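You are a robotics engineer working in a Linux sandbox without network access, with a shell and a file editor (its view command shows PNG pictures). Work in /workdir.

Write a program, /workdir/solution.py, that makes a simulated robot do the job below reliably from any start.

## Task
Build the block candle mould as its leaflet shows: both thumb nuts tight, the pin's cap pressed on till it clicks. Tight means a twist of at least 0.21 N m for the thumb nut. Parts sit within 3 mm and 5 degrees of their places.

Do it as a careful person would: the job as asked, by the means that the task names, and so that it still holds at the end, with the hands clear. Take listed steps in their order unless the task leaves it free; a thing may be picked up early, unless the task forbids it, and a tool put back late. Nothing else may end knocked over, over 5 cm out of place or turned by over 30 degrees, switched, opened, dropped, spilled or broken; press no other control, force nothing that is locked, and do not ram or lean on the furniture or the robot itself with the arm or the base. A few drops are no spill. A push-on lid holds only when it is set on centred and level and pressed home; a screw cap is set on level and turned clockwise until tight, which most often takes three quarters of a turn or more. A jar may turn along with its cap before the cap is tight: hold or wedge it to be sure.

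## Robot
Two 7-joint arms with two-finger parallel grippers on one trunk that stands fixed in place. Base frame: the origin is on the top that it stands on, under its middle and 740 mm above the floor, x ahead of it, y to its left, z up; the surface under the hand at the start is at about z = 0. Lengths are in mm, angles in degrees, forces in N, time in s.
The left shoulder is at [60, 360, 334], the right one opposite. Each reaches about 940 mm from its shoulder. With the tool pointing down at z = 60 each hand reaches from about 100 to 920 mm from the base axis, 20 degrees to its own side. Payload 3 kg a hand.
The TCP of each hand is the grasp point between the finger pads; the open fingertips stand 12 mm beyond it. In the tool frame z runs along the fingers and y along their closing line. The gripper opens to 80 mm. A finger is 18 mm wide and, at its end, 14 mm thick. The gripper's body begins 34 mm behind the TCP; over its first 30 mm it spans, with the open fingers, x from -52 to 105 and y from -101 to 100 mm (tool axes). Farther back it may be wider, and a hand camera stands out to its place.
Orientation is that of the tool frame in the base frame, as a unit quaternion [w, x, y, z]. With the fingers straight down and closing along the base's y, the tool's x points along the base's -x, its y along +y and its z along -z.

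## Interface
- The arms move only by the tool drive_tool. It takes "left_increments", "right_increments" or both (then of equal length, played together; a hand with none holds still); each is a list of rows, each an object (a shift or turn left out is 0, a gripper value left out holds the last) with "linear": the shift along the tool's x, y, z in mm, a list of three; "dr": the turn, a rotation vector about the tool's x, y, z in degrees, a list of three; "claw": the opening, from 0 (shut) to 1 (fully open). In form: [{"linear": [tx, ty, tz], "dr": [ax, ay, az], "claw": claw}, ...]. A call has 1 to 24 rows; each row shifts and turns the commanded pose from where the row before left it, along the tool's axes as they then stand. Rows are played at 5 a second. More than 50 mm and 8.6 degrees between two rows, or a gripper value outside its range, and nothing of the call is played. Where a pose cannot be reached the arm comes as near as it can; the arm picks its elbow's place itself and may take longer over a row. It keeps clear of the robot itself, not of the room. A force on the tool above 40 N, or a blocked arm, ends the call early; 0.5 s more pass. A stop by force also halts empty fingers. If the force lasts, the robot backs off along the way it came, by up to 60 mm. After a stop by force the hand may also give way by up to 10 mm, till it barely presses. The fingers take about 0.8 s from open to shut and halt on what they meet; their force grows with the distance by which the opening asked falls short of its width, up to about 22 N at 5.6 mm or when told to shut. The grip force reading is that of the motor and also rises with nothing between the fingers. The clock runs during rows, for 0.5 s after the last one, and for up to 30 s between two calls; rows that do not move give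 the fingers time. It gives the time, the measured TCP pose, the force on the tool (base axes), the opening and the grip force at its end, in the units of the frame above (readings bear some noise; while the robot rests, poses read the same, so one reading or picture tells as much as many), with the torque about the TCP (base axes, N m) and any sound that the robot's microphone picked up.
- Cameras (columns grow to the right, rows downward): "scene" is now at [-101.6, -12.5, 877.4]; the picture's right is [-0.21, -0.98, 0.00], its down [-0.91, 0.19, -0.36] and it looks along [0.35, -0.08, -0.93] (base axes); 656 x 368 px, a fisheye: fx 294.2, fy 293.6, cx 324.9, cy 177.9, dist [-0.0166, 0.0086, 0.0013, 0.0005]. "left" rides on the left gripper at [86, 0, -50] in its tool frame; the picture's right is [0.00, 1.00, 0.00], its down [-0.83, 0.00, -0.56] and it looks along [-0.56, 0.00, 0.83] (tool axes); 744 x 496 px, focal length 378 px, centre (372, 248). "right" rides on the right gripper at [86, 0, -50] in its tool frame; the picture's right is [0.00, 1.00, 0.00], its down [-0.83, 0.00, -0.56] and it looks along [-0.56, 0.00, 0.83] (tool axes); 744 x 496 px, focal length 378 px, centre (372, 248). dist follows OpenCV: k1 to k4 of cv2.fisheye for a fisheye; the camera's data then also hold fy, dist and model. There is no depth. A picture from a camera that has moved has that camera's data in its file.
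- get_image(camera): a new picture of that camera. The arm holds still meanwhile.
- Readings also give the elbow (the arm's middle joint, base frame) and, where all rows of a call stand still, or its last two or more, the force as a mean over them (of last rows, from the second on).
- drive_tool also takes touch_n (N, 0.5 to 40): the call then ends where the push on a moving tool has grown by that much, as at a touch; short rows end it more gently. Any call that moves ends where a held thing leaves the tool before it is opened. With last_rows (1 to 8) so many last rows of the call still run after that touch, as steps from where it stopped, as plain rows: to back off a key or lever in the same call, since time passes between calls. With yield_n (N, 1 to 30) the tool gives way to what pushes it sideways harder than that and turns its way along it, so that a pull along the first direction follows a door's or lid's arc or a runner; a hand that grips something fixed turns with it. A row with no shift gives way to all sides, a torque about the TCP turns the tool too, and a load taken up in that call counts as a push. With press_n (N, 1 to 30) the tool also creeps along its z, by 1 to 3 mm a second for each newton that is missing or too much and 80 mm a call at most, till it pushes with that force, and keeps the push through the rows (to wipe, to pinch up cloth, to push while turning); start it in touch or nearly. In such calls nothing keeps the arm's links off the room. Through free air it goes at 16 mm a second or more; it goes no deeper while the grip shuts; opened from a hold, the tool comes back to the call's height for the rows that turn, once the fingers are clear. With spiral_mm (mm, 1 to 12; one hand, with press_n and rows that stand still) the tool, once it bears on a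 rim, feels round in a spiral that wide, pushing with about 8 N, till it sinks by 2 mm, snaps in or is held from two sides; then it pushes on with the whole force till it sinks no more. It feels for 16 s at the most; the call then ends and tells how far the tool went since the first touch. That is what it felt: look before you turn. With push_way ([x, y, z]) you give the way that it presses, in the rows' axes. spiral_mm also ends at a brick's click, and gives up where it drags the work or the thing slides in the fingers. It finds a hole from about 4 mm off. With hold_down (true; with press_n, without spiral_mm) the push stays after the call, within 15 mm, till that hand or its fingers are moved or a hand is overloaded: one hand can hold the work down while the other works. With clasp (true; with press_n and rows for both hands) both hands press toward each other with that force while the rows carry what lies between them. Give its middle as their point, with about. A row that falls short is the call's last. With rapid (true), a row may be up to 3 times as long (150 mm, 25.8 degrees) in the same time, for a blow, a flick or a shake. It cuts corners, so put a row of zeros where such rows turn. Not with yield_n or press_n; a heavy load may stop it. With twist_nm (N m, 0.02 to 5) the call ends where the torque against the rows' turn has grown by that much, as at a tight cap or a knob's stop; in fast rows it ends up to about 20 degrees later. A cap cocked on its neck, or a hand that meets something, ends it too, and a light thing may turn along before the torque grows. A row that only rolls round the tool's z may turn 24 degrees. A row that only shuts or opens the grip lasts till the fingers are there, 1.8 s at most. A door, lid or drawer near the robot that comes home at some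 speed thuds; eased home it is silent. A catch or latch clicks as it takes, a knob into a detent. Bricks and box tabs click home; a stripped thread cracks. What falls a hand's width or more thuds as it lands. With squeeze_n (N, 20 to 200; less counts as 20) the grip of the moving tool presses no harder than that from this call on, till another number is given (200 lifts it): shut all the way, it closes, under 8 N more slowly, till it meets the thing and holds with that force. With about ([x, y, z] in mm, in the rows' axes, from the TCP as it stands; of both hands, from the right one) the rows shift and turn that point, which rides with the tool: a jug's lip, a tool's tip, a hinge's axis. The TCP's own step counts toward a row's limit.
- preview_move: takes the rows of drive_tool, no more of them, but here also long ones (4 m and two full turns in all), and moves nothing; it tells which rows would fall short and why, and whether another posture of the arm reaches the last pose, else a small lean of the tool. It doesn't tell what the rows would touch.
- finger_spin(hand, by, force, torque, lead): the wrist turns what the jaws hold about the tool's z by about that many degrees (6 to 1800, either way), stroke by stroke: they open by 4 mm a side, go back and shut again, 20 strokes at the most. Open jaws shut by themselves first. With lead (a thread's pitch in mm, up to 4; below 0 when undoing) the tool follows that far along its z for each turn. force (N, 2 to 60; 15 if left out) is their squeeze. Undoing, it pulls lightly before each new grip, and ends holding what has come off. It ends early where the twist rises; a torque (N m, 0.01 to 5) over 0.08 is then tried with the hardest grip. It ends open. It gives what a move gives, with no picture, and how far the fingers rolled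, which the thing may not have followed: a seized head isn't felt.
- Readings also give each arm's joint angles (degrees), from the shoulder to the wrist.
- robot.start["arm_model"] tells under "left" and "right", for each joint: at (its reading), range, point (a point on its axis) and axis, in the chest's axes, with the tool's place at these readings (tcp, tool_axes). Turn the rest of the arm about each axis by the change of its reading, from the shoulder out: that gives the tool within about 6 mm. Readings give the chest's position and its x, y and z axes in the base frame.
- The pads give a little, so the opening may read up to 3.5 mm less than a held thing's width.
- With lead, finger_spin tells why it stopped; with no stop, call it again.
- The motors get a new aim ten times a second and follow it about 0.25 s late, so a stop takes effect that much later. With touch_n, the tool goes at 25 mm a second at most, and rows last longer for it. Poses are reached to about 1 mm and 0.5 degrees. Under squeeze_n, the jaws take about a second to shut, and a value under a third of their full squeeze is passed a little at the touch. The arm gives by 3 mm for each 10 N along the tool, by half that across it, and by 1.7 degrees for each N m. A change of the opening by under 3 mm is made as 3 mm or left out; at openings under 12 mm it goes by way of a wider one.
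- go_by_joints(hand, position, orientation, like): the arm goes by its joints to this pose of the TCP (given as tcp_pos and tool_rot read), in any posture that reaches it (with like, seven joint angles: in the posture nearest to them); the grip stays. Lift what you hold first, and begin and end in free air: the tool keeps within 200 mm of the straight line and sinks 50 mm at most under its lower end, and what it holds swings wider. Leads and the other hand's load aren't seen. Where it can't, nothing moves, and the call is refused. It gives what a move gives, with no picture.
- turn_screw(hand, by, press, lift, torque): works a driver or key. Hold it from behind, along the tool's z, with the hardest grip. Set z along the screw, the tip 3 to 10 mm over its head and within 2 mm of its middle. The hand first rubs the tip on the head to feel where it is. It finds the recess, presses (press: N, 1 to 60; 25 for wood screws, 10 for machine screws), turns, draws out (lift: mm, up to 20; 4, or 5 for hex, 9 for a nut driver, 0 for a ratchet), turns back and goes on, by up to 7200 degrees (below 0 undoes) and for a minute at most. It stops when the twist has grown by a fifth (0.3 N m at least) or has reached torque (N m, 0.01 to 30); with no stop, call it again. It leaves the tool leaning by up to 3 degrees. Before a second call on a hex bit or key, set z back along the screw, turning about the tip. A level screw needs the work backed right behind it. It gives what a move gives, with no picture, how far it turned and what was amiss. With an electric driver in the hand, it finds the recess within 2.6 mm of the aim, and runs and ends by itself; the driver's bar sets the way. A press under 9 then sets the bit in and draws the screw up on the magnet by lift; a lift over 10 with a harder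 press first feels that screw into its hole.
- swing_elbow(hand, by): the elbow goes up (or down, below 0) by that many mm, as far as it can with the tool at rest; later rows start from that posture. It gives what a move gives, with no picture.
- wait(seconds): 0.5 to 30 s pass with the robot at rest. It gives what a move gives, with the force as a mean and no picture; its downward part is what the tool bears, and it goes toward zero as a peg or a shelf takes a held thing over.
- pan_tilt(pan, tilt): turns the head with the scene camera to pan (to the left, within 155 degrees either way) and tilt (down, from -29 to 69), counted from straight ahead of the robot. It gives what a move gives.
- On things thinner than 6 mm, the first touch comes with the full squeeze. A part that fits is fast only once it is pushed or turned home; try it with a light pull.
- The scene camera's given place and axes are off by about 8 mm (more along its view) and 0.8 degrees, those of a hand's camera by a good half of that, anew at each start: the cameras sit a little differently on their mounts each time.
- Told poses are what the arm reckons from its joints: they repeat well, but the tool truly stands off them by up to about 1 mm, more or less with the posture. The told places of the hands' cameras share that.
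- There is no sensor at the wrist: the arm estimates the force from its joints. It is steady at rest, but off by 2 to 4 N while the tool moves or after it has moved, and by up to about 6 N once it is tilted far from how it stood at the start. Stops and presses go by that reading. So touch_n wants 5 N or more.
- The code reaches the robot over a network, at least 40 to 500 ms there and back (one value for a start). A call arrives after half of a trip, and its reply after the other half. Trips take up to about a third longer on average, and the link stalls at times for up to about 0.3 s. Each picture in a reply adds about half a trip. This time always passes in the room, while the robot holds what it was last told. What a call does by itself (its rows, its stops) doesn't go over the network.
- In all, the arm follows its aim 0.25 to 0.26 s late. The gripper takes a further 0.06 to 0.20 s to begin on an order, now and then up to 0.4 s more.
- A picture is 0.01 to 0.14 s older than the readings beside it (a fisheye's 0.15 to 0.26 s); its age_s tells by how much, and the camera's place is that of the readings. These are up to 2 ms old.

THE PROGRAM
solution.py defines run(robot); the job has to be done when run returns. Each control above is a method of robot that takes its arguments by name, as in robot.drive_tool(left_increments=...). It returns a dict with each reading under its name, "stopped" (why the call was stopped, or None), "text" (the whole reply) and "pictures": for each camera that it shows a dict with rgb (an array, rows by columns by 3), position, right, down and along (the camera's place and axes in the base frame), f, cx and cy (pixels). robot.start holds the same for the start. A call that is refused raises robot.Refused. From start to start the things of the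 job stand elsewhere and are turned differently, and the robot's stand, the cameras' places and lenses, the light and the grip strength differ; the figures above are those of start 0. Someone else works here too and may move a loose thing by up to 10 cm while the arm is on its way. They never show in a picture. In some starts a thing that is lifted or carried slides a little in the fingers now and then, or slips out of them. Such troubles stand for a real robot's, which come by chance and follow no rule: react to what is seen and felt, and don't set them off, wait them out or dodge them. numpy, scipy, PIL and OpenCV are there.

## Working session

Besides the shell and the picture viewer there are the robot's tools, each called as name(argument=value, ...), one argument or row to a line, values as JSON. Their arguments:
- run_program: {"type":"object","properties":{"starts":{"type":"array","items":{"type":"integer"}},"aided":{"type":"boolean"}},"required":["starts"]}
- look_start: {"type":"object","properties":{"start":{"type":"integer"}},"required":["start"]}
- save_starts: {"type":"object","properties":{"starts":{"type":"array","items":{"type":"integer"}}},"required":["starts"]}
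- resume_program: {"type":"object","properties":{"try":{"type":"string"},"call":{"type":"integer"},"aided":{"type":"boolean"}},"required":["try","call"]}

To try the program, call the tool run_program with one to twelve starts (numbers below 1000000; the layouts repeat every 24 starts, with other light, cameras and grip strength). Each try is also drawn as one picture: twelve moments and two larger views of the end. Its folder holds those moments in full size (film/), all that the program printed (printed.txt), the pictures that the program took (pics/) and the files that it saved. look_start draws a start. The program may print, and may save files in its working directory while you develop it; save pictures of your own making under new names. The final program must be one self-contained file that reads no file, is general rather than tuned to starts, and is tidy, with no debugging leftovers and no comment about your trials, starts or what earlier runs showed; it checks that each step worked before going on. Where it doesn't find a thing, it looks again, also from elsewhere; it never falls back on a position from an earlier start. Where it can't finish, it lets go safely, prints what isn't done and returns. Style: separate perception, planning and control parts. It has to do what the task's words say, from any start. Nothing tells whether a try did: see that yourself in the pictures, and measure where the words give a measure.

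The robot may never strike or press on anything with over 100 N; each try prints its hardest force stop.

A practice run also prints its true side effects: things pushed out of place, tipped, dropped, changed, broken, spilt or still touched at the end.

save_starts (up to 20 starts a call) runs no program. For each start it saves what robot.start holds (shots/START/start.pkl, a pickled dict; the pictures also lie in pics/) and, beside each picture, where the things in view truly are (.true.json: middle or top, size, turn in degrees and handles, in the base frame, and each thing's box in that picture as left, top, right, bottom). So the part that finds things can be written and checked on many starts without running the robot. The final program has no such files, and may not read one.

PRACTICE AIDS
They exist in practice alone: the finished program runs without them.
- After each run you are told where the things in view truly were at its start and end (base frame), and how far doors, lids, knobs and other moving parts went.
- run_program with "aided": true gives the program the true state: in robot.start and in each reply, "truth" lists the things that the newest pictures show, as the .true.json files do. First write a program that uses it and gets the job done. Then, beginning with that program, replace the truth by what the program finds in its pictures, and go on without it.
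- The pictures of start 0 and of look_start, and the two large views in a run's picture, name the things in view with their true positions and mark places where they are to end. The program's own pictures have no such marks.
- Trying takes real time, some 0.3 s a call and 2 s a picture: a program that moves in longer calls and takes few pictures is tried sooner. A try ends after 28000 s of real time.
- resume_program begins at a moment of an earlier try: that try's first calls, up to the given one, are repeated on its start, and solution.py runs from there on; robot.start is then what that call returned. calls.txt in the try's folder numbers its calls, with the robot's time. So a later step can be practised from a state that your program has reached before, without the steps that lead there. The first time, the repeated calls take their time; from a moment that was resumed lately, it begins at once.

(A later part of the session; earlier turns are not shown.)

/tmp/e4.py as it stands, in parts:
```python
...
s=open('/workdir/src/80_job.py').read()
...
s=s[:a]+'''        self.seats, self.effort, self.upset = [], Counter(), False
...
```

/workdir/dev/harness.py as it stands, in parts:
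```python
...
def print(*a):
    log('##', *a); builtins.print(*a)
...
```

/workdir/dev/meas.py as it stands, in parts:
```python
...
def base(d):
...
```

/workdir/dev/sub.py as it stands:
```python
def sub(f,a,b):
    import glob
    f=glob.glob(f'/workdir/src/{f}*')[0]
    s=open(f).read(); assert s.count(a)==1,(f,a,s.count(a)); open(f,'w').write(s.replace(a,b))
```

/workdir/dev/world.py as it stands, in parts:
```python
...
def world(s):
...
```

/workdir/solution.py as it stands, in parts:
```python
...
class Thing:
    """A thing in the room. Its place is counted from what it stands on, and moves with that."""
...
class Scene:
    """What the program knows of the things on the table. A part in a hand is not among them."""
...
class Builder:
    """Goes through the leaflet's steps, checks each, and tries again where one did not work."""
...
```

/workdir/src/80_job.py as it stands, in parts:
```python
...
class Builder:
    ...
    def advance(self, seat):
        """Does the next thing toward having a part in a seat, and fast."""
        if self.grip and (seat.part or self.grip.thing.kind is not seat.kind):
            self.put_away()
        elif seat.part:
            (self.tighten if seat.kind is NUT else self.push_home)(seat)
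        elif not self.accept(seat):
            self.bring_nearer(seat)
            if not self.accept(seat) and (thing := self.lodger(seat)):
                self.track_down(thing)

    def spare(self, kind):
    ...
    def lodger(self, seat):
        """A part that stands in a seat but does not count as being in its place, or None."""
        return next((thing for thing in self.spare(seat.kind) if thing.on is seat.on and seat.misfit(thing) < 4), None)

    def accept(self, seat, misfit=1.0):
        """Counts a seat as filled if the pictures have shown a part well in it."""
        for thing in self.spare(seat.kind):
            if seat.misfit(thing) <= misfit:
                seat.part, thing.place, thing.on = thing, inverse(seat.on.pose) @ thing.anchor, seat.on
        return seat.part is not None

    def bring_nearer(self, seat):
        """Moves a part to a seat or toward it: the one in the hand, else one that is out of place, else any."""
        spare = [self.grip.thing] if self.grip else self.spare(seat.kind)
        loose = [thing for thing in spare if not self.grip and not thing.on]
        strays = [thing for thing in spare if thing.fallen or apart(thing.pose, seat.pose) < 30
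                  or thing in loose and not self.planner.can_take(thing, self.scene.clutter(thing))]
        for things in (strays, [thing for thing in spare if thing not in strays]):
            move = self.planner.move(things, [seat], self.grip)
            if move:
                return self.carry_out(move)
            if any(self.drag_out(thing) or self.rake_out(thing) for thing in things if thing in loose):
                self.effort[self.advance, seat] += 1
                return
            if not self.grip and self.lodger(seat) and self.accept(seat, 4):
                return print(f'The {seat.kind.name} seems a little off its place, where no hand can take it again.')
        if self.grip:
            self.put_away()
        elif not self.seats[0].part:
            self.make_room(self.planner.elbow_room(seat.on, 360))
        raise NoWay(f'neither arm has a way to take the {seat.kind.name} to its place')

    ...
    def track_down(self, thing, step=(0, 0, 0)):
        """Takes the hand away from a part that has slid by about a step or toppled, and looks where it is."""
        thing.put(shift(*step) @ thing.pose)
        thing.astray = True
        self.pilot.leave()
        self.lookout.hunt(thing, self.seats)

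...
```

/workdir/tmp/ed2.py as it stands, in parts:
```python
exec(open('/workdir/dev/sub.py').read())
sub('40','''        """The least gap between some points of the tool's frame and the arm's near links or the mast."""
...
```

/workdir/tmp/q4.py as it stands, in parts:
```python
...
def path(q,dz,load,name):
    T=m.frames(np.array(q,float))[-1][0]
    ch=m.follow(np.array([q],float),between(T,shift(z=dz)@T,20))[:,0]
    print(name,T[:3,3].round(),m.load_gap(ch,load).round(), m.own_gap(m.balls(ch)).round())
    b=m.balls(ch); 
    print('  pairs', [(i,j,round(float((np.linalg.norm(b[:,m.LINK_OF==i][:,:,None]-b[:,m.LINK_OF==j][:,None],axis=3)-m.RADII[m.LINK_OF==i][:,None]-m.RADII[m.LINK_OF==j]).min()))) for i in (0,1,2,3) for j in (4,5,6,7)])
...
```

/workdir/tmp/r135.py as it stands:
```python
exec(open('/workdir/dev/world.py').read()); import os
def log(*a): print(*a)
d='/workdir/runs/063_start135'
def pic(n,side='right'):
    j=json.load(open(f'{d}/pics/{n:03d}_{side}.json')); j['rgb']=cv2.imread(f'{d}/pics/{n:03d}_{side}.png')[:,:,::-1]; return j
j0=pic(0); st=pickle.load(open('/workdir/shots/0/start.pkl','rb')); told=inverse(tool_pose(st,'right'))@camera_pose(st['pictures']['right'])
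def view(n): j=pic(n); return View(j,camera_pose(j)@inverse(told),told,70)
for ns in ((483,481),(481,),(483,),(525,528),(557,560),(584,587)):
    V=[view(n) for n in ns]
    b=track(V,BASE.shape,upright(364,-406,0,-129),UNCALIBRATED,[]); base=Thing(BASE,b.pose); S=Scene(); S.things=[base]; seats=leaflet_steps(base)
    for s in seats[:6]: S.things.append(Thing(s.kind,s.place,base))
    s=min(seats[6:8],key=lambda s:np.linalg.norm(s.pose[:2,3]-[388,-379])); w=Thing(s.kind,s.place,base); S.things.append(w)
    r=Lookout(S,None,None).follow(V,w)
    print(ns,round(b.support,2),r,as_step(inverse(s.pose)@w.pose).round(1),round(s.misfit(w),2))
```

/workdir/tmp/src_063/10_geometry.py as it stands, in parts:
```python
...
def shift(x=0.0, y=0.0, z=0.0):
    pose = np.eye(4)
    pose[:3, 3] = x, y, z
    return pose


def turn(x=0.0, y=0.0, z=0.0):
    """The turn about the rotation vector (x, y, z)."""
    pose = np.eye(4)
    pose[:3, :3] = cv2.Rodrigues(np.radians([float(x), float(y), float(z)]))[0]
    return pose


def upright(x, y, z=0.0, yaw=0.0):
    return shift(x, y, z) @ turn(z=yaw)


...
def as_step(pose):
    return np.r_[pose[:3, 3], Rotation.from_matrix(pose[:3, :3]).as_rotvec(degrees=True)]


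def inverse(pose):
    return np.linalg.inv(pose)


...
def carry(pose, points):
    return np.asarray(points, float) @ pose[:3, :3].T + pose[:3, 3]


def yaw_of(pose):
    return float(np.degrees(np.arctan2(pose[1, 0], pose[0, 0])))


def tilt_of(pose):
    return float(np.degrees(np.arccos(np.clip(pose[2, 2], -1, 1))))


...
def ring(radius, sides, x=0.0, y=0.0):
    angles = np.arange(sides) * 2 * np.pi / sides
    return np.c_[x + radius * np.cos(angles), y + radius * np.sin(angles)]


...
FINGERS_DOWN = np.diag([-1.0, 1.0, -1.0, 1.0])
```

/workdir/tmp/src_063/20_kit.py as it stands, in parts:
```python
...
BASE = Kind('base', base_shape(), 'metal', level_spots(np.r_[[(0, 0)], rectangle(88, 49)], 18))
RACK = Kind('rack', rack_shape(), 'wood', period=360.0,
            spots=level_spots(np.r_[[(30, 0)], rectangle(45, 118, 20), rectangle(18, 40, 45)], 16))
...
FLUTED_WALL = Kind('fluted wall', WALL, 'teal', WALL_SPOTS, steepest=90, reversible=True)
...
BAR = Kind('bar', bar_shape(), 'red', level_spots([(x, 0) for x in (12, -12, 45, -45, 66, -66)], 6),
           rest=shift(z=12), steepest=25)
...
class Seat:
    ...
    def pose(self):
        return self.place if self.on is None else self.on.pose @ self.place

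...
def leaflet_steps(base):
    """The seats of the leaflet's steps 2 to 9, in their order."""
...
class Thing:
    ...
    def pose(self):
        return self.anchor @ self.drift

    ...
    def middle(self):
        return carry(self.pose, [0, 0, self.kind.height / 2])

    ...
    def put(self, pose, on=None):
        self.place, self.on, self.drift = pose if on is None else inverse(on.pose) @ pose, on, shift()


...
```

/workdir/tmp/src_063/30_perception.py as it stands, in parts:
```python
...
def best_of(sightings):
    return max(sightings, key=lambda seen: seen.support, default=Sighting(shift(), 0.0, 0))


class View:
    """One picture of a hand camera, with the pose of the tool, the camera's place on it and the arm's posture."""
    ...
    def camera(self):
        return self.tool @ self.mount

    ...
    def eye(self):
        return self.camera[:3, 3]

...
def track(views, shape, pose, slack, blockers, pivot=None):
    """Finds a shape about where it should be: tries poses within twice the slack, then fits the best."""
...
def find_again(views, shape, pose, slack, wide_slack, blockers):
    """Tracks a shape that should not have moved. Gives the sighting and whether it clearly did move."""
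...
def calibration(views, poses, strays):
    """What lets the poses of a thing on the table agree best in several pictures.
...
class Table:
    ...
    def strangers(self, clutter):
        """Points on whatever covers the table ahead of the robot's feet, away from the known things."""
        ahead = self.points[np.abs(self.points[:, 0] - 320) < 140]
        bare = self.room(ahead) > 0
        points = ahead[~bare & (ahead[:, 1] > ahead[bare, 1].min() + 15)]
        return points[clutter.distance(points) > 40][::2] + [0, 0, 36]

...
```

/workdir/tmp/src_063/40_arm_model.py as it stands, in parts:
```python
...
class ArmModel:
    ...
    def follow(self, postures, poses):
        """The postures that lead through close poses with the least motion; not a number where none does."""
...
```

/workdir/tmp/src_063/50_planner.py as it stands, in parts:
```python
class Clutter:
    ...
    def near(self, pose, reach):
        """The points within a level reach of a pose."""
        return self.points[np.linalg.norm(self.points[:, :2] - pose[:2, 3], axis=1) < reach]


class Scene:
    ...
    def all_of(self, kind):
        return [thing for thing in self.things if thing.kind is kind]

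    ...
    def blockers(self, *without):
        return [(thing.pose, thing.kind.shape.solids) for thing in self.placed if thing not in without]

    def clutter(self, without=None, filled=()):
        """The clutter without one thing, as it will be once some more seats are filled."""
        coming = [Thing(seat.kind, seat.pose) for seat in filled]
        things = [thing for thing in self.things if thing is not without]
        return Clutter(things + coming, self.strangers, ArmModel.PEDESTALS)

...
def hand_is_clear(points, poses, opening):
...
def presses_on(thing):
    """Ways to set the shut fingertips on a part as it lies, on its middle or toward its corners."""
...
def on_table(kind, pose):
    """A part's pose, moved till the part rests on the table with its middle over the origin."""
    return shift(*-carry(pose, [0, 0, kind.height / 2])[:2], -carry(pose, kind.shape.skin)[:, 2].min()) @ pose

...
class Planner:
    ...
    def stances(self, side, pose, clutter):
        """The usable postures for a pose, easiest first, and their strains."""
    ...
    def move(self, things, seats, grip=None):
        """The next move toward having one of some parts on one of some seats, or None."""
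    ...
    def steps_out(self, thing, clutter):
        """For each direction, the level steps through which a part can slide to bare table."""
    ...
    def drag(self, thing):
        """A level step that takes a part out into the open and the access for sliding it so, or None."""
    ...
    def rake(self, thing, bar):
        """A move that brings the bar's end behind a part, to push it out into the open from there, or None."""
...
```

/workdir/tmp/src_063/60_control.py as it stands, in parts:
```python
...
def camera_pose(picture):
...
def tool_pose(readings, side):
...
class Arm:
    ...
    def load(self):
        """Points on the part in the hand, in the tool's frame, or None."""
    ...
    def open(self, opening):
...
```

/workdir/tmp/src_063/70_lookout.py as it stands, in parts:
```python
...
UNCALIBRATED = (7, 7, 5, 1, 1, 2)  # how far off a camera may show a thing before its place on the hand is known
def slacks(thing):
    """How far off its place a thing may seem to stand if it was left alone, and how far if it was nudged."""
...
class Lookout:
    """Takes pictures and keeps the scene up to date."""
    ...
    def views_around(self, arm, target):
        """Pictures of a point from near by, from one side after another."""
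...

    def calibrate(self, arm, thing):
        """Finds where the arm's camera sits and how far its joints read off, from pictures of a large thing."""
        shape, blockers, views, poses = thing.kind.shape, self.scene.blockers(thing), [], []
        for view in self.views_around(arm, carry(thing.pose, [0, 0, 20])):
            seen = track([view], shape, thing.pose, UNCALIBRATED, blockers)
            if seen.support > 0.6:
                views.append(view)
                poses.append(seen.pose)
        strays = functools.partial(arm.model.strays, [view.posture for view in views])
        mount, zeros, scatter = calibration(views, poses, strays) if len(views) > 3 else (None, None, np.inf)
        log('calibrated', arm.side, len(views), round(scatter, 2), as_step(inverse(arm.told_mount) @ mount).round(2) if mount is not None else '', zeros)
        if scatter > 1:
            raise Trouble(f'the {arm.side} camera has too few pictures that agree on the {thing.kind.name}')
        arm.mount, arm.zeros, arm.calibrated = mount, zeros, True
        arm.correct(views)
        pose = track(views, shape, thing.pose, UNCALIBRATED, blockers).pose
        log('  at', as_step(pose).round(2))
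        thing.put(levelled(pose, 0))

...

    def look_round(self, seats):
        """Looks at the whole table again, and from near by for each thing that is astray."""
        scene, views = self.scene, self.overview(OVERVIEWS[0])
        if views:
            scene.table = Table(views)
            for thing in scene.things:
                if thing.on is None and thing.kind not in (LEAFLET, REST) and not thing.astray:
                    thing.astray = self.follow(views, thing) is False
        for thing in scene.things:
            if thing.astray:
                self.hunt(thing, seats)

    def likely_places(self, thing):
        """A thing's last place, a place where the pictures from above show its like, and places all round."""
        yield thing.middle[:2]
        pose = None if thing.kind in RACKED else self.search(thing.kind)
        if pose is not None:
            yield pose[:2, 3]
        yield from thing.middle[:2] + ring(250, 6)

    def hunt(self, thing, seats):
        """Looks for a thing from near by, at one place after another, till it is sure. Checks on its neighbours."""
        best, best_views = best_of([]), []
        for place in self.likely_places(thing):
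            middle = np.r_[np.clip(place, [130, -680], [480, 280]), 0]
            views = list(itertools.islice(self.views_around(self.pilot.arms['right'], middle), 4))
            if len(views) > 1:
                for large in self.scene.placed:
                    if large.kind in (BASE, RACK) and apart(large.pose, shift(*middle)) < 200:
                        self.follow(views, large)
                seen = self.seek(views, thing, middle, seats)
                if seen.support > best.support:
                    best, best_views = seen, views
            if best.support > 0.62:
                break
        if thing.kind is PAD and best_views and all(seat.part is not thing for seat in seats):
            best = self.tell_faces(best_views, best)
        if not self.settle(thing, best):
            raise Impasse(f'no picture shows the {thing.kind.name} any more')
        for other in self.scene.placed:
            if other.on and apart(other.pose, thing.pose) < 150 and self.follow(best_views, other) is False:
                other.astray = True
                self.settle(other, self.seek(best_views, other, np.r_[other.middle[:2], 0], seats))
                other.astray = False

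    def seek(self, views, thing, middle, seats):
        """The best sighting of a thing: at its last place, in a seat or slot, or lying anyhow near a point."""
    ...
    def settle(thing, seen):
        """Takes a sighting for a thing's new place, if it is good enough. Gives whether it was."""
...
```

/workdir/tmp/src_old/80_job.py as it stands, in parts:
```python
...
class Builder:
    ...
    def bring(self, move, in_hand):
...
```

View /workdir/tmp/m.png

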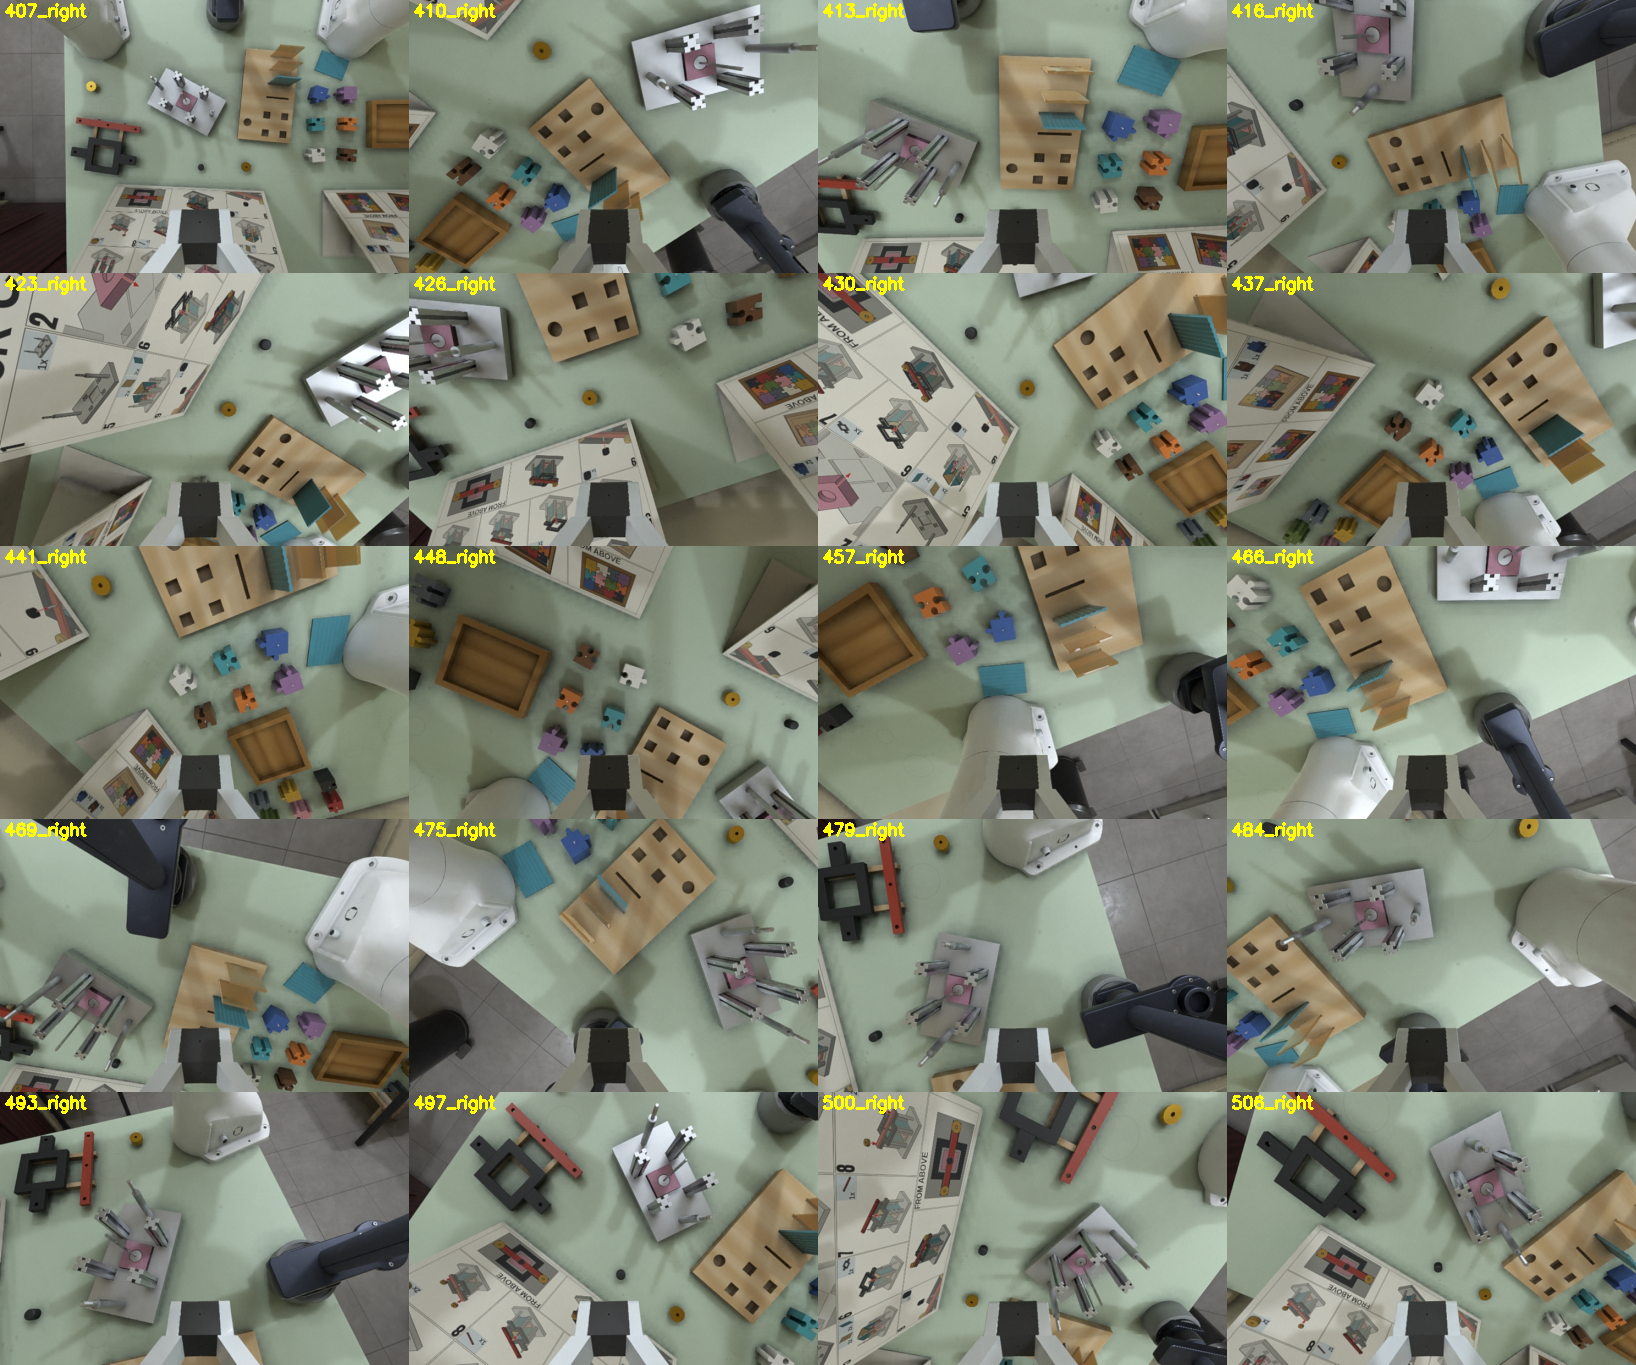

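View /workdir/tmp/m3.png

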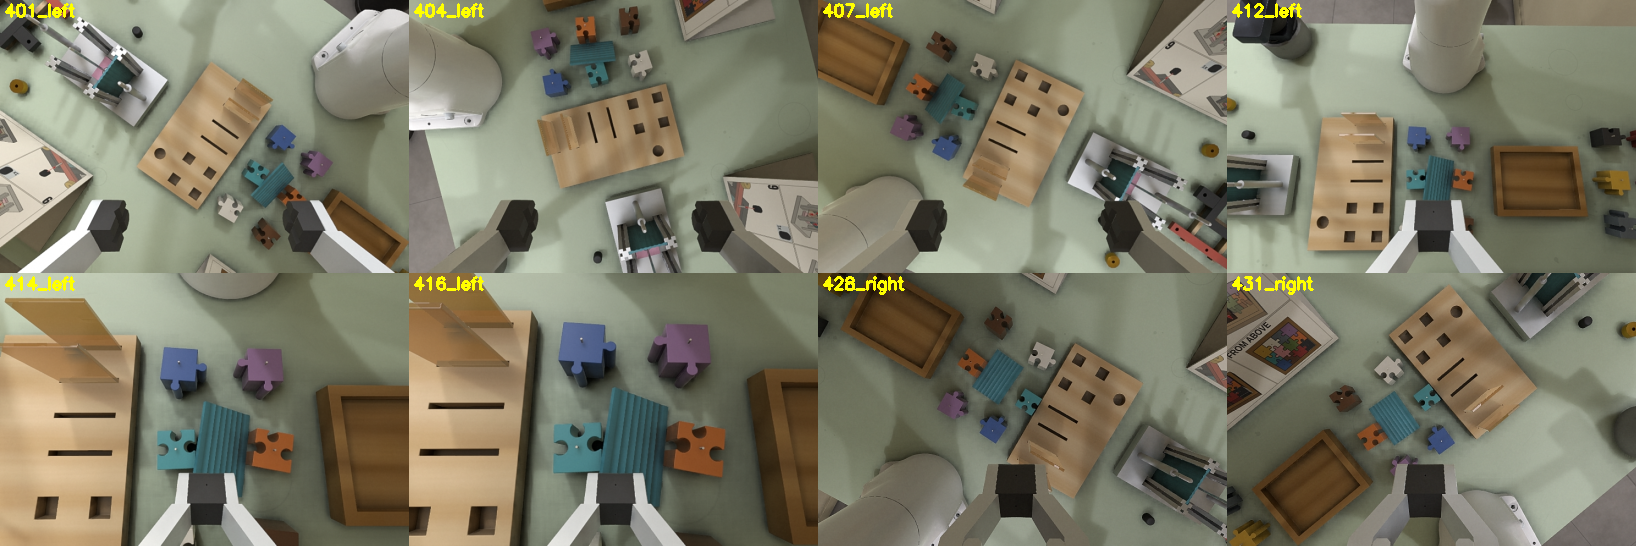

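```bash
cd /workdir && sed -n '/^def attitudes/,/^def /p;/^def credit/,/^def /p;/^def paint_merit/,/^def /p' src/30_perception.py; cat > tmp/r138.py <<'EOF'
exec(open('/workdir/dev/world.py').read()); import os
def log(*a): print(*a)
d='/workdir/runs/063_start138'
def pic(n,side='right'):
    j=json.load(open(f'{d}/pics/{n:03d}_{side}.json')); j['rgb']=cv2.imread(f'{d}/pics/{n:03d}_{side}.png')[:,:,::-1]; return j
st=pickle.load(open('/workdir/shots/0/start.pkl','rb')); told=inverse(tool_pose(st,'right'))@camera_pose(st['pictures']['right'])
def view(n,mount=told): j=pic(n); return View(j,camera_pose(j)@inverse(told),mount,0,np.zeros(7))
S,P=world(18); base=S.all_of(BASE)[0]; rack=S.all_of(RACK)[0]
ns=sorted(int(os.path.basename(f)[:3]) for f in glob.glob(d+'/pics/*_right.json'))
V=[];Ps=[]
for n in ns[3:12]:
    v=view(n); s=track([v],BASE.shape,base.pose,UNCALIBRATED,S.blockers(base))
    if s.support>.6: V.append(v); Ps.append(s.pose)
mount,zeros,sc=calibration(V,Ps,lambda z:np.array([shift()]*len(V))); print(len(V),sc)
for n in ns:
    if n>400:
        v=view(n,mount); print(n,(v.eye-v.camera[:3,2]*v.eye[2]/v.camera[2,2]).round()[:2],end='; ')
pickle.dump(mount,open('/workdir/tmp/mount138.pkl','wb'))
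EOF
OMP_NUM_THREADS=1 timeout 100 python3 tmp/r138.py
```

```text
def paint_merit(views, kind, pose, shifts=np.zeros((1, 3))):
    """The share of a thing's spots that show its paint, when it is moved by each of the shifts."""
    spots = carry(pose, kind.spots)
    return np.mean([view.sample(view.painted(kind.paint), spots, shifts).mean(axis=1) for view in views], axis=0)


def likely_poses(views, shape, trials, grain, blockers, span=50, count=80):
def credit(views, kind, seen, share=0.0):
    """A sighting with its support lessened where the paint is wrong, or less than a share of the thing shows."""
    facing = sum(len(kind.shape.seen_from(carry(inverse(seen.pose), view.eye))[0]) for view in views)
    seen.support *= min(1, seen.points / max(30, share * facing)) * (1 + paint_merit(views, kind, seen.pose)[0]) / 2
    return seen


def fullest(kind, sightings):
def attitudes(kind, yaw, step, spin_step):
    """Turns about its middle, some steps apart, that cover all the ways in which a thing can lie."""
    for tilt in np.linspace(0, kind.steepest, round(kind.steepest / step) + 1):
        sine = np.sin(np.radians(tilt))
        span = 360 if sine > 0.01 else kind.period
        spins = np.linspace(0, kind.period, max(1, round(kind.period * sine / spin_step)), endpoint=False)
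        for swing in np.linspace(-span / 2, span / 2, max(1, round(span / step)), endpoint=False):
            for spin in spins:
                yield turn(z=yaw + swing) @ turn(x=tilt) @ turn(z=spin) @ shift(z=-kind.height / 2)


class Ground:
    """The heights of the known things around a point of the table."""
    GRAIN, CELLS, WINDOW = 2.0, 300, 175

    def __init__(self, middle, supports):
        self.middle, heights = middle, np.zeros(self.CELLS ** 2, np.float32)
        self.corner = middle - self.GRAIN * self.CELLS / 2
        for pose, solids in supports:
            points = carry(pose, np.concatenate([box_skin(solid, 0.7 * self.GRAIN) for solid in solids]))
            points = points[np.abs(points - middle)[:, :2].max(axis=1) < self.GRAIN * (self.CELLS / 2 - 1)]
            np.maximum.at(heights, self._cells(points - self.corner), points[:, 2])
        self.heights = cv2.erode(heights.reshape(self.CELLS, -1), np.ones((3, 3)))

    def _cells(self, steps):
        return np.round(steps[:, :2] / self.GRAIN).astype(int) @ [self.CELLS, 1]

    def resting(self, shape, pose, shifts):
        """Level shifts, each raised till the shape just rests on the ground."""
        skin = carry(pose, shape.skin)
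        skin = skin[np.argsort(skin[:, 2])]
        underside = skin[np.unique(skin[:, :2] // 6 @ [1, 1000], return_index=True)[1]]
        cells = self._cells(underside - self.corner)[:, None] + self._cells(shifts)
        rises = self.heights.take(cells, mode='clip') - np.float32(underside[:, 2:])
        return np.c_[shifts[:, :2], rises.max(axis=0)]

    def find(self, views, kind, shape, yaw, blockers):
        """Sightings of a thing that lies anyhow on this ground, the likeliest first."""
        reach = np.hypot(kind.girth, kind.height / 2)
        grain = np.clip(reach / 8, 3, 6)
        step, spin_step = np.minimum(np.degrees(1.5 * grain / np.array([reach, kind.girth])), 30)
        window, column, trials = lattice(grain, self.WINDOW, self.WINDOW, 0), np.outer(np.arange(2, 150, 4), UP), []
        tint = np.mean([view.sample(view.painted(kind.paint), column + self.middle, window) for view in views], axis=0)
        window = window[cKDTree(window[tint.max(axis=1) > 0.45]).query(window)[0] < reach]
        for pose in (shift(*self.middle) @ pose for pose in attitudes(kind, yaw, step, spin_step)):
            shifts = self.resting(kind.shape, pose, window)
            trials.append((pose, shifts[paint_merit(views, kind, pose, shifts) >= 0.4]))
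        trials = [(pose, lattice(grain / 2, *[grain / 2] * 3))
                  for pose in likely_poses(views, shape, trials, grain, (), 999, 36)[:120]]
        lean, spin = step / 2 if kind.steepest else 0.05, spin_step / 2 if kind.period else 0.01
        slack = np.array([*[grain / 2] * 3, lean, lean, spin])
        for pose in likely_poses(views, shape, trials, 0.7 * grain, blockers)[:16]:
            seen = track(views, shape, pose, slack, blockers, pose @ shift(z=kind.height / 2))
            gap = abs(self.resting(kind.shape, seen.pose, np.zeros((1, 3)))[0, 2])
            seen.support *= 1 - np.clip(gap - 1, 0, 5) / 20
            yield seen


class Table:
    """Where pictures from above show the table top bare, and where something covers it."""
    GRAIN, CORNER, CELLS = 3.0, np.array([-90.0, -870.0]), (250, 460)

    def __init__(self, views):
        self.views = views
        grid = np.dstack([np.indices(self.CELLS).transpose(1, 2, 0) * self.GRAIN + self.CORNER,
                          np.zeros(self.CELLS)])
        before_robot = (np.abs(grid[..., :2] - [280, -80]) < [200, 380]).all(axis=2)
        bare = np.zeros(self.CELLS, np.uint8)
        for view in views:
            cells = view.cells(grid)
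            tint = np.log(cv2.blur(view.rgb, (3, 3))[cells] + 1) @ [[-0.5, 0.5], [1, 0], [-0.5, -0.5]]
            seen = ~view.blind[cells]
            sample = tint[seen & before_robot]
            green, warm = np.median(sample[sample[:, 0] > np.percentile(sample[:, 0], 45)], axis=0)
            bare |= seen & (np.abs(tint - [1.3 * green, warm]) < [0.78 * green, 0.07]).all(axis=2)
        _, labels, stats, _ = cv2.connectedComponentsWithStats(cv2.morphologyEx(bare, cv2.MORPH_OPEN, np.ones((3, 3))))
        bare = np.uint8((labels > 0) & (stats[labels, cv2.CC_STAT_AREA] > 1000))
        top = cv2.fillConvexPoly(np.zeros_like(bare), cv2.convexHull(cv2.findNonZero(bare)), 1)
        self.points, self.covered = grid[top > 0], grid[top > bare]
        self._room = cv2.distanceTransform(bare, cv2.DIST_L2, 5) * self.GRAIN

    def room(self, points):
        """How far the table is bare around each point."""
        cells = np.clip((points[..., :2] - self.CORNER) / self.GRAIN + 0.5, 0, np.subtract(self.CELLS, 1)).astype(int)
        return self._room[cells[..., 0], cells[..., 1]]

    def strangers(self, clutter):
        """Points on whatever covers the table ahead of the robot's feet, away from the known things."""
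        ahead = self.points[np.abs(self.points[:, 0] - 320) < 140]
        bare = self.room(ahead) > 0
        points = ahead[~bare & (ahead[:, 1] > ahead[bare, 1].min() + 15)]
        return points[clutter.distance(points) > 40][::2] + [0, 0, 36]

    def find(self, kind, blockers, where=None, yaws=None):
        """Sightings of a kind that lies by itself on the table, best first."""
        grain = self.GRAIN * (2 if np.ptp(kind.shape.corners, axis=0).max() > 150 else 1)
        small = kind.girth < 20  # such a thing may pass for bare table, whose colour it mirrors
        where, trials = (self.points if small else self.covered) if where is None else where, []
        where = where[((where[:, :2] - self.CORNER) % grain == 0).all(axis=1)]
        rest = shift(*-carry(kind.rest, kind.spots[0])[:2]) @ kind.rest
        step = np.degrees(1.5 * grain / np.linalg.norm(carry(rest, kind.shape.skin)[:, :2], axis=1).max())
        for yaw in np.arange(*(yaws or (0, kind.period or 1)), step):
            pose, shifts = turn(z=yaw) @ rest, where
            for spot in () if small else carry(pose, kind.spots):
                shifts = shifts[self.room(shifts + spot) <= 2 * self.GRAIN]
            shifts = shifts[self._apartness(kind, pose, shifts) >= 0.3]
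            trials.append((pose, shifts[paint_merit(self.views, kind, pose, shifts) >= 0.45]))
        found = []
        for pose in likely_poses(self.views, kind.shape, trials, grain, blockers)[:8]:
            seen = credit(self.views, kind, fit(self.views, kind.shape, pose, shift(*pose[:3, 3]), LYING, blockers))
            alone = self._apartness(kind, seen.pose)[0]
            seen.support *= min(1, 0.5 + alone) if kind.girth > 40 else min(1, 0.06 + alone) ** 2
            found.append(seen)
        return sorted(found, key=lambda seen: -seen.support)

    def _apartness(self, kind, pose, shifts=np.zeros((1, 3))):
        """The share of a band around a thing in which the table is bare."""
        corners = carry(pose, kind.shape.corners)[:, :2].astype(np.float32)
        middle, size, angle = cv2.minAreaRect(corners)
        band = cv2.boxPoints((middle, np.add(size, 18), angle))
        sides = np.roll(band, -1, axis=0) - band
        counts = np.round(16 * np.linalg.norm(sides, axis=1) / np.linalg.norm(sides, axis=1).sum())
        band = np.concatenate([corner + np.outer(np.arange(0.5, count) / count, side)
                               for corner, side, count in zip(band, sides, counts)])
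        return (self.room(band + shifts[:, None, :2]) > 0).mean(axis=1)
9 0.38427900566801826
404 [ 351. -430.]; 407 [350. -59.]; 410 [249.  83.]; 413 [254.  87.]; 416 [250.  87.]; 420 [256.  83.]; 423 [476.  83.]; 426 [481.  88.]; 430 [477.  88.]; 433 [480.  82.]; 437 [377. 276.]; 441 [377. 281.]; 448 [379. 276.]; 452 [379. 281.]; 457 [128. 277.]; 466 [128.  83.]; 469 [129.  88.]; 472 [127.  85.]; 475 [131.  83.]; 479 [ 127. -131.]; 484 [ 127. -135.]; 489 [ 130. -130.]; 493 [ 126. -131.]; 497 [ 376. -131.]; 500 [ 375. -132.]; 503 [ 379. -129.]; 506 [ 376. -130.]; 
```

```bash
cd /workdir && cat > tmp/r138b.py <<'EOF'
exec(open('/workdir/tmp/r138.py').read().split('V=[];Ps')[0]); mount=pickle.load(open('/workdir/tmp/mount138.pkl','rb'))
S.strangers=S.table.strangers(S.clutter()); steps=leaflet_steps(base)
for x in steps[:6]:
    t=[t for t in S.all_of(x.kind) if t.on is not base][-1]; t.place,t.on=x.place,base; x.part=t
th=max(S.all_of(FLUTED_WALL),key=lambda t:t.pose[0,3]); th.put(upright(255,85,330)); th.astray=True
L=Lookout(S,P,None); allv={n:view(n,mount) for n in ns if 400<n<=457}; mid=np.array([130,277,0.])
def score(v):
    p=carry(inverse(v.camera),mid); return np.linalg.norm(p[:2])/p[2]
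order=sorted(allv,key=lambda n:score(allv[n])); print([(n,round(score(allv[n]),2)) for n in order])
views=[allv[n] for n in order[:int(sys.argv[1])]]; t=time.time(); seen=L.seek(views,th,mid,steps); print(time.time()-t); L.settle(th,seen); print(th.middle.round())
if len(sys.argv)>2:
  for k in range(6):
    t=time.time(); m=P.move([th],[steps[6]]); print('move',m and (m.bring.side,round(m.cost,1),m.seat.on and m.seat.on.kind.name),round(time.time()-t),flush=True)
    if m: break
    dr=P.drag(th); print('drag',dr and (dr[0].round(),dr[1][1].side,round(dr[1][1].cost,1)),round(time.time()-t),flush=True)
    if not dr:
        rk=P.rake(th,S.all_of(BAR)[0]); print('rake',rk and (rk.seat.sweep.round(),rk.bring.side),round(time.time()-t),flush=True)
        if not rk: break
        th.put(shift(*rk.seat.sweep)@th.pose); continue
    th.put(shift(*dr[0])@th.pose)
EOF
(OMP_NUM_THREADS=1 timeout 150 python3 tmp/r138b.py 4 1 > tmp/a.txt 2>&1 & OMP_NUM_THREADS=1 timeout 100 python3 tmp/r138b.py 3 > tmp/b.txt 2>&1; wait); cat tmp/a.txt tmp/b.txt
```

```text
[(457, np.float64(0.01)), (410, np.float64(0.44)), (416, np.float64(0.48)), (437, np.float64(0.51)), (420, np.float64(0.57)), (448, np.float64(0.59)), (413, np.float64(0.64)), (452, np.float64(0.64)), (407, np.float64(0.67)), (441, np.float64(0.69)), (423, np.float64(0.72)), (433, np.float64(0.94)), (430, np.float64(1.11)), (404, np.float64(1.25)), (426, np.float64(1.49))]
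  SEEK fluted wall [134.  267.2   2.4  21.3 117.3 115.4] 0.75 None [0.73, 0.73, 0.74, 0.75]
22.388821601867676
The fluted wall is found 246 mm from where it was thought to be, tilted by 91 degrees.
[149. 308.   2.]
move None 1
drag None 58
rake None 65
[(457, np.float64(0.01)), (410, np.float64(0.44)), (416, np.float64(0.48)), (437, np.float64(0.51)), (420, np.float64(0.57)), (448, np.float64(0.59)), (413, np.float64(0.64)), (452, np.float64(0.64)), (407, np.float64(0.67)), (441, np.float64(0.69)), (423, np.float64(0.72)), (433, np.float64(0.94)), (430, np.float64(1.11)), (404, np.float64(1.25)), (426, np.float64(1.49))]
  SEEK fluted wall [134.2 267.7   1.6  22.8 117.7 116.5] 0.75 None [0.7, 0.71, 0.71, 0.75]
16.60970640182495
The fluted wall is found 247 mm from where it was thought to be, tilted by 91 degrees.
[149. 308.   1.]
```

```bash
cd /workdir && cat > tmp/e.py <<'EOF'
exec(open('/workdir/dev/sub.py').read())
sub('80','''            if not self.accept(seat) and (thing := self.lodger(seat)):
                self.track_down(thing)
''','''            if not self.accept(seat) and self.lodger(seat):
                self.lookout.look_again(self.lodger(seat), seat)
''')
sub('80','''            if not self.grip and self.lodger(seat) and self.accept(seat, 4):
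                return print(f'The {seat.kind.name} seems a little off its place, where no hand can take it again.')
''','''            if self.lodger(seat) in things and self.accept(seat, 2):
                print(f'The {seat.kind.name} seems a little off its place, where no hand can take it again.')
                return
''')
sub('70','''    def calibrate(self, arm, thing):''','''    def close_views(self, target, earlier=()):
        """Up to four pictures of a point. Where the hand has too little room, the best of some earlier ones join in."""
        views = list(itertools.islice(self.views_around(self.pilot.arms['right'], target), 4))

        def off_centre(view):
            local = carry(inverse(view.camera), target)
            return np.arctan2(np.linalg.norm(local[:2]), local[2])

        if len(views) < 2:
            views += [view for view in sorted(earlier, key=off_centre)[:3] if off_centre(view) < 0.58]
        return views

    def calibrate(self, arm, thing):''')
sub('70','''        best, best_views = best_of([]), []
        for place in self.likely_places(thing):
            middle = np.r_[np.clip(place, [130, -680], [480, 280]), 0]
            views = list(itertools.islice(self.views_around(self.pilot.arms['right'], middle), 4))
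''','''        best, best_views, taken = best_of([]), [], []
        for place in self.likely_places(thing):
            middle = np.r_[np.clip(place, [130, -680], [480, 280]), 0]
            views = self.close_views(middle, taken)
            taken += [view for view in views if view not in taken]
''')
sub('70','''        """A thing's last place, a place where the pictures from above show its like, and places all round."""''',
'''        """A thing's last place, one where the pictures from above show its like, places all round, and the first."""''')
sub('70','''        yield from thing.middle[:2] + ring(250, 6)
''','''        yield from thing.middle[:2] + ring(250, 6)
        yield thing.middle[:2]
''')
sub('70','''    def look_round(self, seats):''','''    def look_again(self, thing, seat):
        """Measures anew, from several sides, a part that seemed a little off its seat."""
        views = self.close_views(seat.pose[:3, 3])
        if len(views) > 1 and self.follow(views, seat.on):
            seen, _ = find_again(views, thing.kind.shape, seat.pose, *slacks(thing), self.scene.blockers(thing))
            log('  AGAIN', as_step(inverse(seat.pose) @ thing.pose), as_step(inverse(seat.pose) @ seen.pose), round(seen.support, 2))
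            if seen.support > 0.45:
                thing.put(seen.pose, seat.on)

    def look_round(self, seats):''')
EOF
python3 tmp/e.py; grep -n -B1 -A3 "^class View\|^class Thing" src/*; grep -h "sits" runs/056*/log.txt runs/062*/log.txt | python3 -c "
import sys,numpy as np
for l in sys.stdin:
    v=np.array(l.split('[')[1].split(']')[0].split(),float)
    if np.linalg.norm(v[:3])>2.2 or np.linalg.norm(v[3:5])>3.5: print(l.strip())
" | head -20
cat > tmp/r138c.py <<'EOF'
exec(open('/workdir/dev/world.py').read())
S,P=world(18); base=S.all_of(BASE)[0]; S.strangers=S.table.strangers(S.clutter()); steps=leaflet_steps(base)
for x in steps[:6]:
    t=[t for t in S.all_of(x.kind) if t.on is not base][-1]; t.place,t.on=x.place,base; x.part=t
th=max(S.all_of(FLUTED_WALL),key=lambda t:t.pose[0,3]); th.put(shift(149,308)@turn(z=159)@on_table(FLUTED_WALL,turn(x=90)))
cl=S.clutter(th); st=list(P.steps_out(th,cl)); print([(k*15,len(s)) for k,s in enumerate(st) if len(s)])
ch=presses_on(th); print(len(ch)); ok=[]
for h in ch:
    w=th.pose@h.pose
    if hand_is_clear(cl.near(w,300),[w],0):
        n=[len(P.stances(s,w,cl)[0]) for s in ('right','left')]
        ok.append((w[:2,3].round().tolist(),round(tilt_of(w@FINGERS_DOWN)),round(yaw_of(w)),n))
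print(len(ok),[o for o in ok if sum(o[3])][:12])
EOF
OMP_NUM_THREADS=1 timeout 60 python3 tmp/r138c.py
```

```text
src/20_kit.py-334-@dataclass(eq=False)
src/20_kit.py:335:class Thing:
src/20_kit.py-336-    """A thing in the room. Its place is counted from what it stands on, and moves with that."""
src/20_kit.py-337-    kind: Kind
src/20_kit.py-338-    place: np.ndarray
--
src/30_perception.py-30-
src/30_perception.py:31:class View:
src/30_perception.py-32-    """One picture of a hand camera, with the pose of the tool, the camera's place on it and the arm's posture."""
src/30_perception.py-33-
src/30_perception.py-34-    def __init__(self, picture, tool, mount, opening, posture=None):
sits [ 1.95 -3.29  1.21  0.    0.   -0.  ]
sits [ 1.69 -0.6   3.15 -0.89  1.24  0.04]
sits [-1.94  1.24 -0.04 -0.   -0.    0.  ]
sits [ 0.08 -0.75  0.74 -0.01 -3.73 -0.  ]
sits [-0.17  2.05 -3.13  0.84  0.09  0.16]
[(0, 13), (15, 12), (30, 9), (45, 3), (60, 10), (75, 10), (90, 9), (105, 4), (120, 10), (195, 10), (210, 12), (225, 15), (240, 10), (255, 3), (270, 1), (300, 2), (315, 2), (330, 5), (345, 7)]
0
0 []
```

```bash
cd /workdir && python3 dev/final.py; awk 'length>120' solution.py | head; python3 -m pyflakes solution.py 2>&1 | head -3; cat > tmp/t_la.py <<'EOF'
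exec(open('/workdir/tmp/r135.py').read().split('for ns in')[0])
V=[view(n) for n in (481,483,525,528)]
b=track(V,BASE.shape,upright(364,-406,0,-129),UNCALIBRATED,[]); base=Thing(BASE,b.pose); S=Scene(); S.things=[base]; seats=leaflet_steps(base)
for s in seats[:6]: S.things.append(Thing(s.kind,s.place,base))
s=min(seats[6:8],key=lambda s:np.linalg.norm(s.pose[:2,3]-[388,-379])); w=Thing(s.kind,s.place@shift(2,3,1),base); S.things.append(w)
class Pi: arms={'right':None}
L=Lookout(S,None,Pi); L.views_around=lambda arm,t: iter(V[:2])
B=Builder.__new__(Builder); B.scene,B.seats,B.arms=S,seats,{}
print(B.accept(s),B.lodger(s) is w,B.lodger(seats[7] if s is seats[6] else seats[6]),B.lodger(s) in [w]); L.look_again(w,s); print(B.accept(s))
L.views_around=lambda arm,t: iter(V[:1]); print(len(L.close_views(s.pose[:3,3],V[1:])),len(L.close_views(s.pose[:3,3])))
EOF
OMP_NUM_THREADS=1 timeout 60 python3 tmp/t_la.py; sed -n '/def bring_nearer/,/def drag_out/p' solution.py; cp solution.py tmp/solution_064.py; rm -rf tmp/src_064; cp -r src tmp/src_064
```

```text
2805 lines
python3.13: No module named pyflakes
False True None True
  AGAIN [ 2.  3.  1. -0.  0. -0.] [ 2.39 -2.38 -1.31 -1.29 -0.87 -0.33] 0.72
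False
4 1
    def bring_nearer(self, seat):
        """Moves a part to a seat or toward it: the one in the hand, else one that is out of place, else any."""
        spare = [self.grip.thing] if self.grip else self.spare(seat.kind)
        loose = [thing for thing in spare if not self.grip and not thing.on]
        strays = [thing for thing in spare if thing.fallen or apart(thing.pose, seat.pose) < 30
                  or thing in loose and not self.planner.can_take(thing, self.scene.clutter(thing))]
        for things in (strays, [thing for thing in spare if thing not in strays]):
            move = self.planner.move(things, [seat], self.grip)
            if move:
                return self.carry_out(move)
            if any(self.drag_out(thing) or self.rake_out(thing) for thing in things if thing in loose):
                self.effort[self.advance, seat] += 1
                return
            if self.lodger(seat) in things and self.accept(seat, 2):
                print(f'The {seat.kind.name} seems a little off its place, where no hand can take it again.')
                return
        if self.grip:
            self.put_away()
        elif not self.seats[0].part:
            self.make_room(self.planner.elbow_room(seat.on, 360))
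        raise NoWay(f'neither arm has a way to take the {seat.kind.name} to its place')

    def drag_out(self, thing):
```

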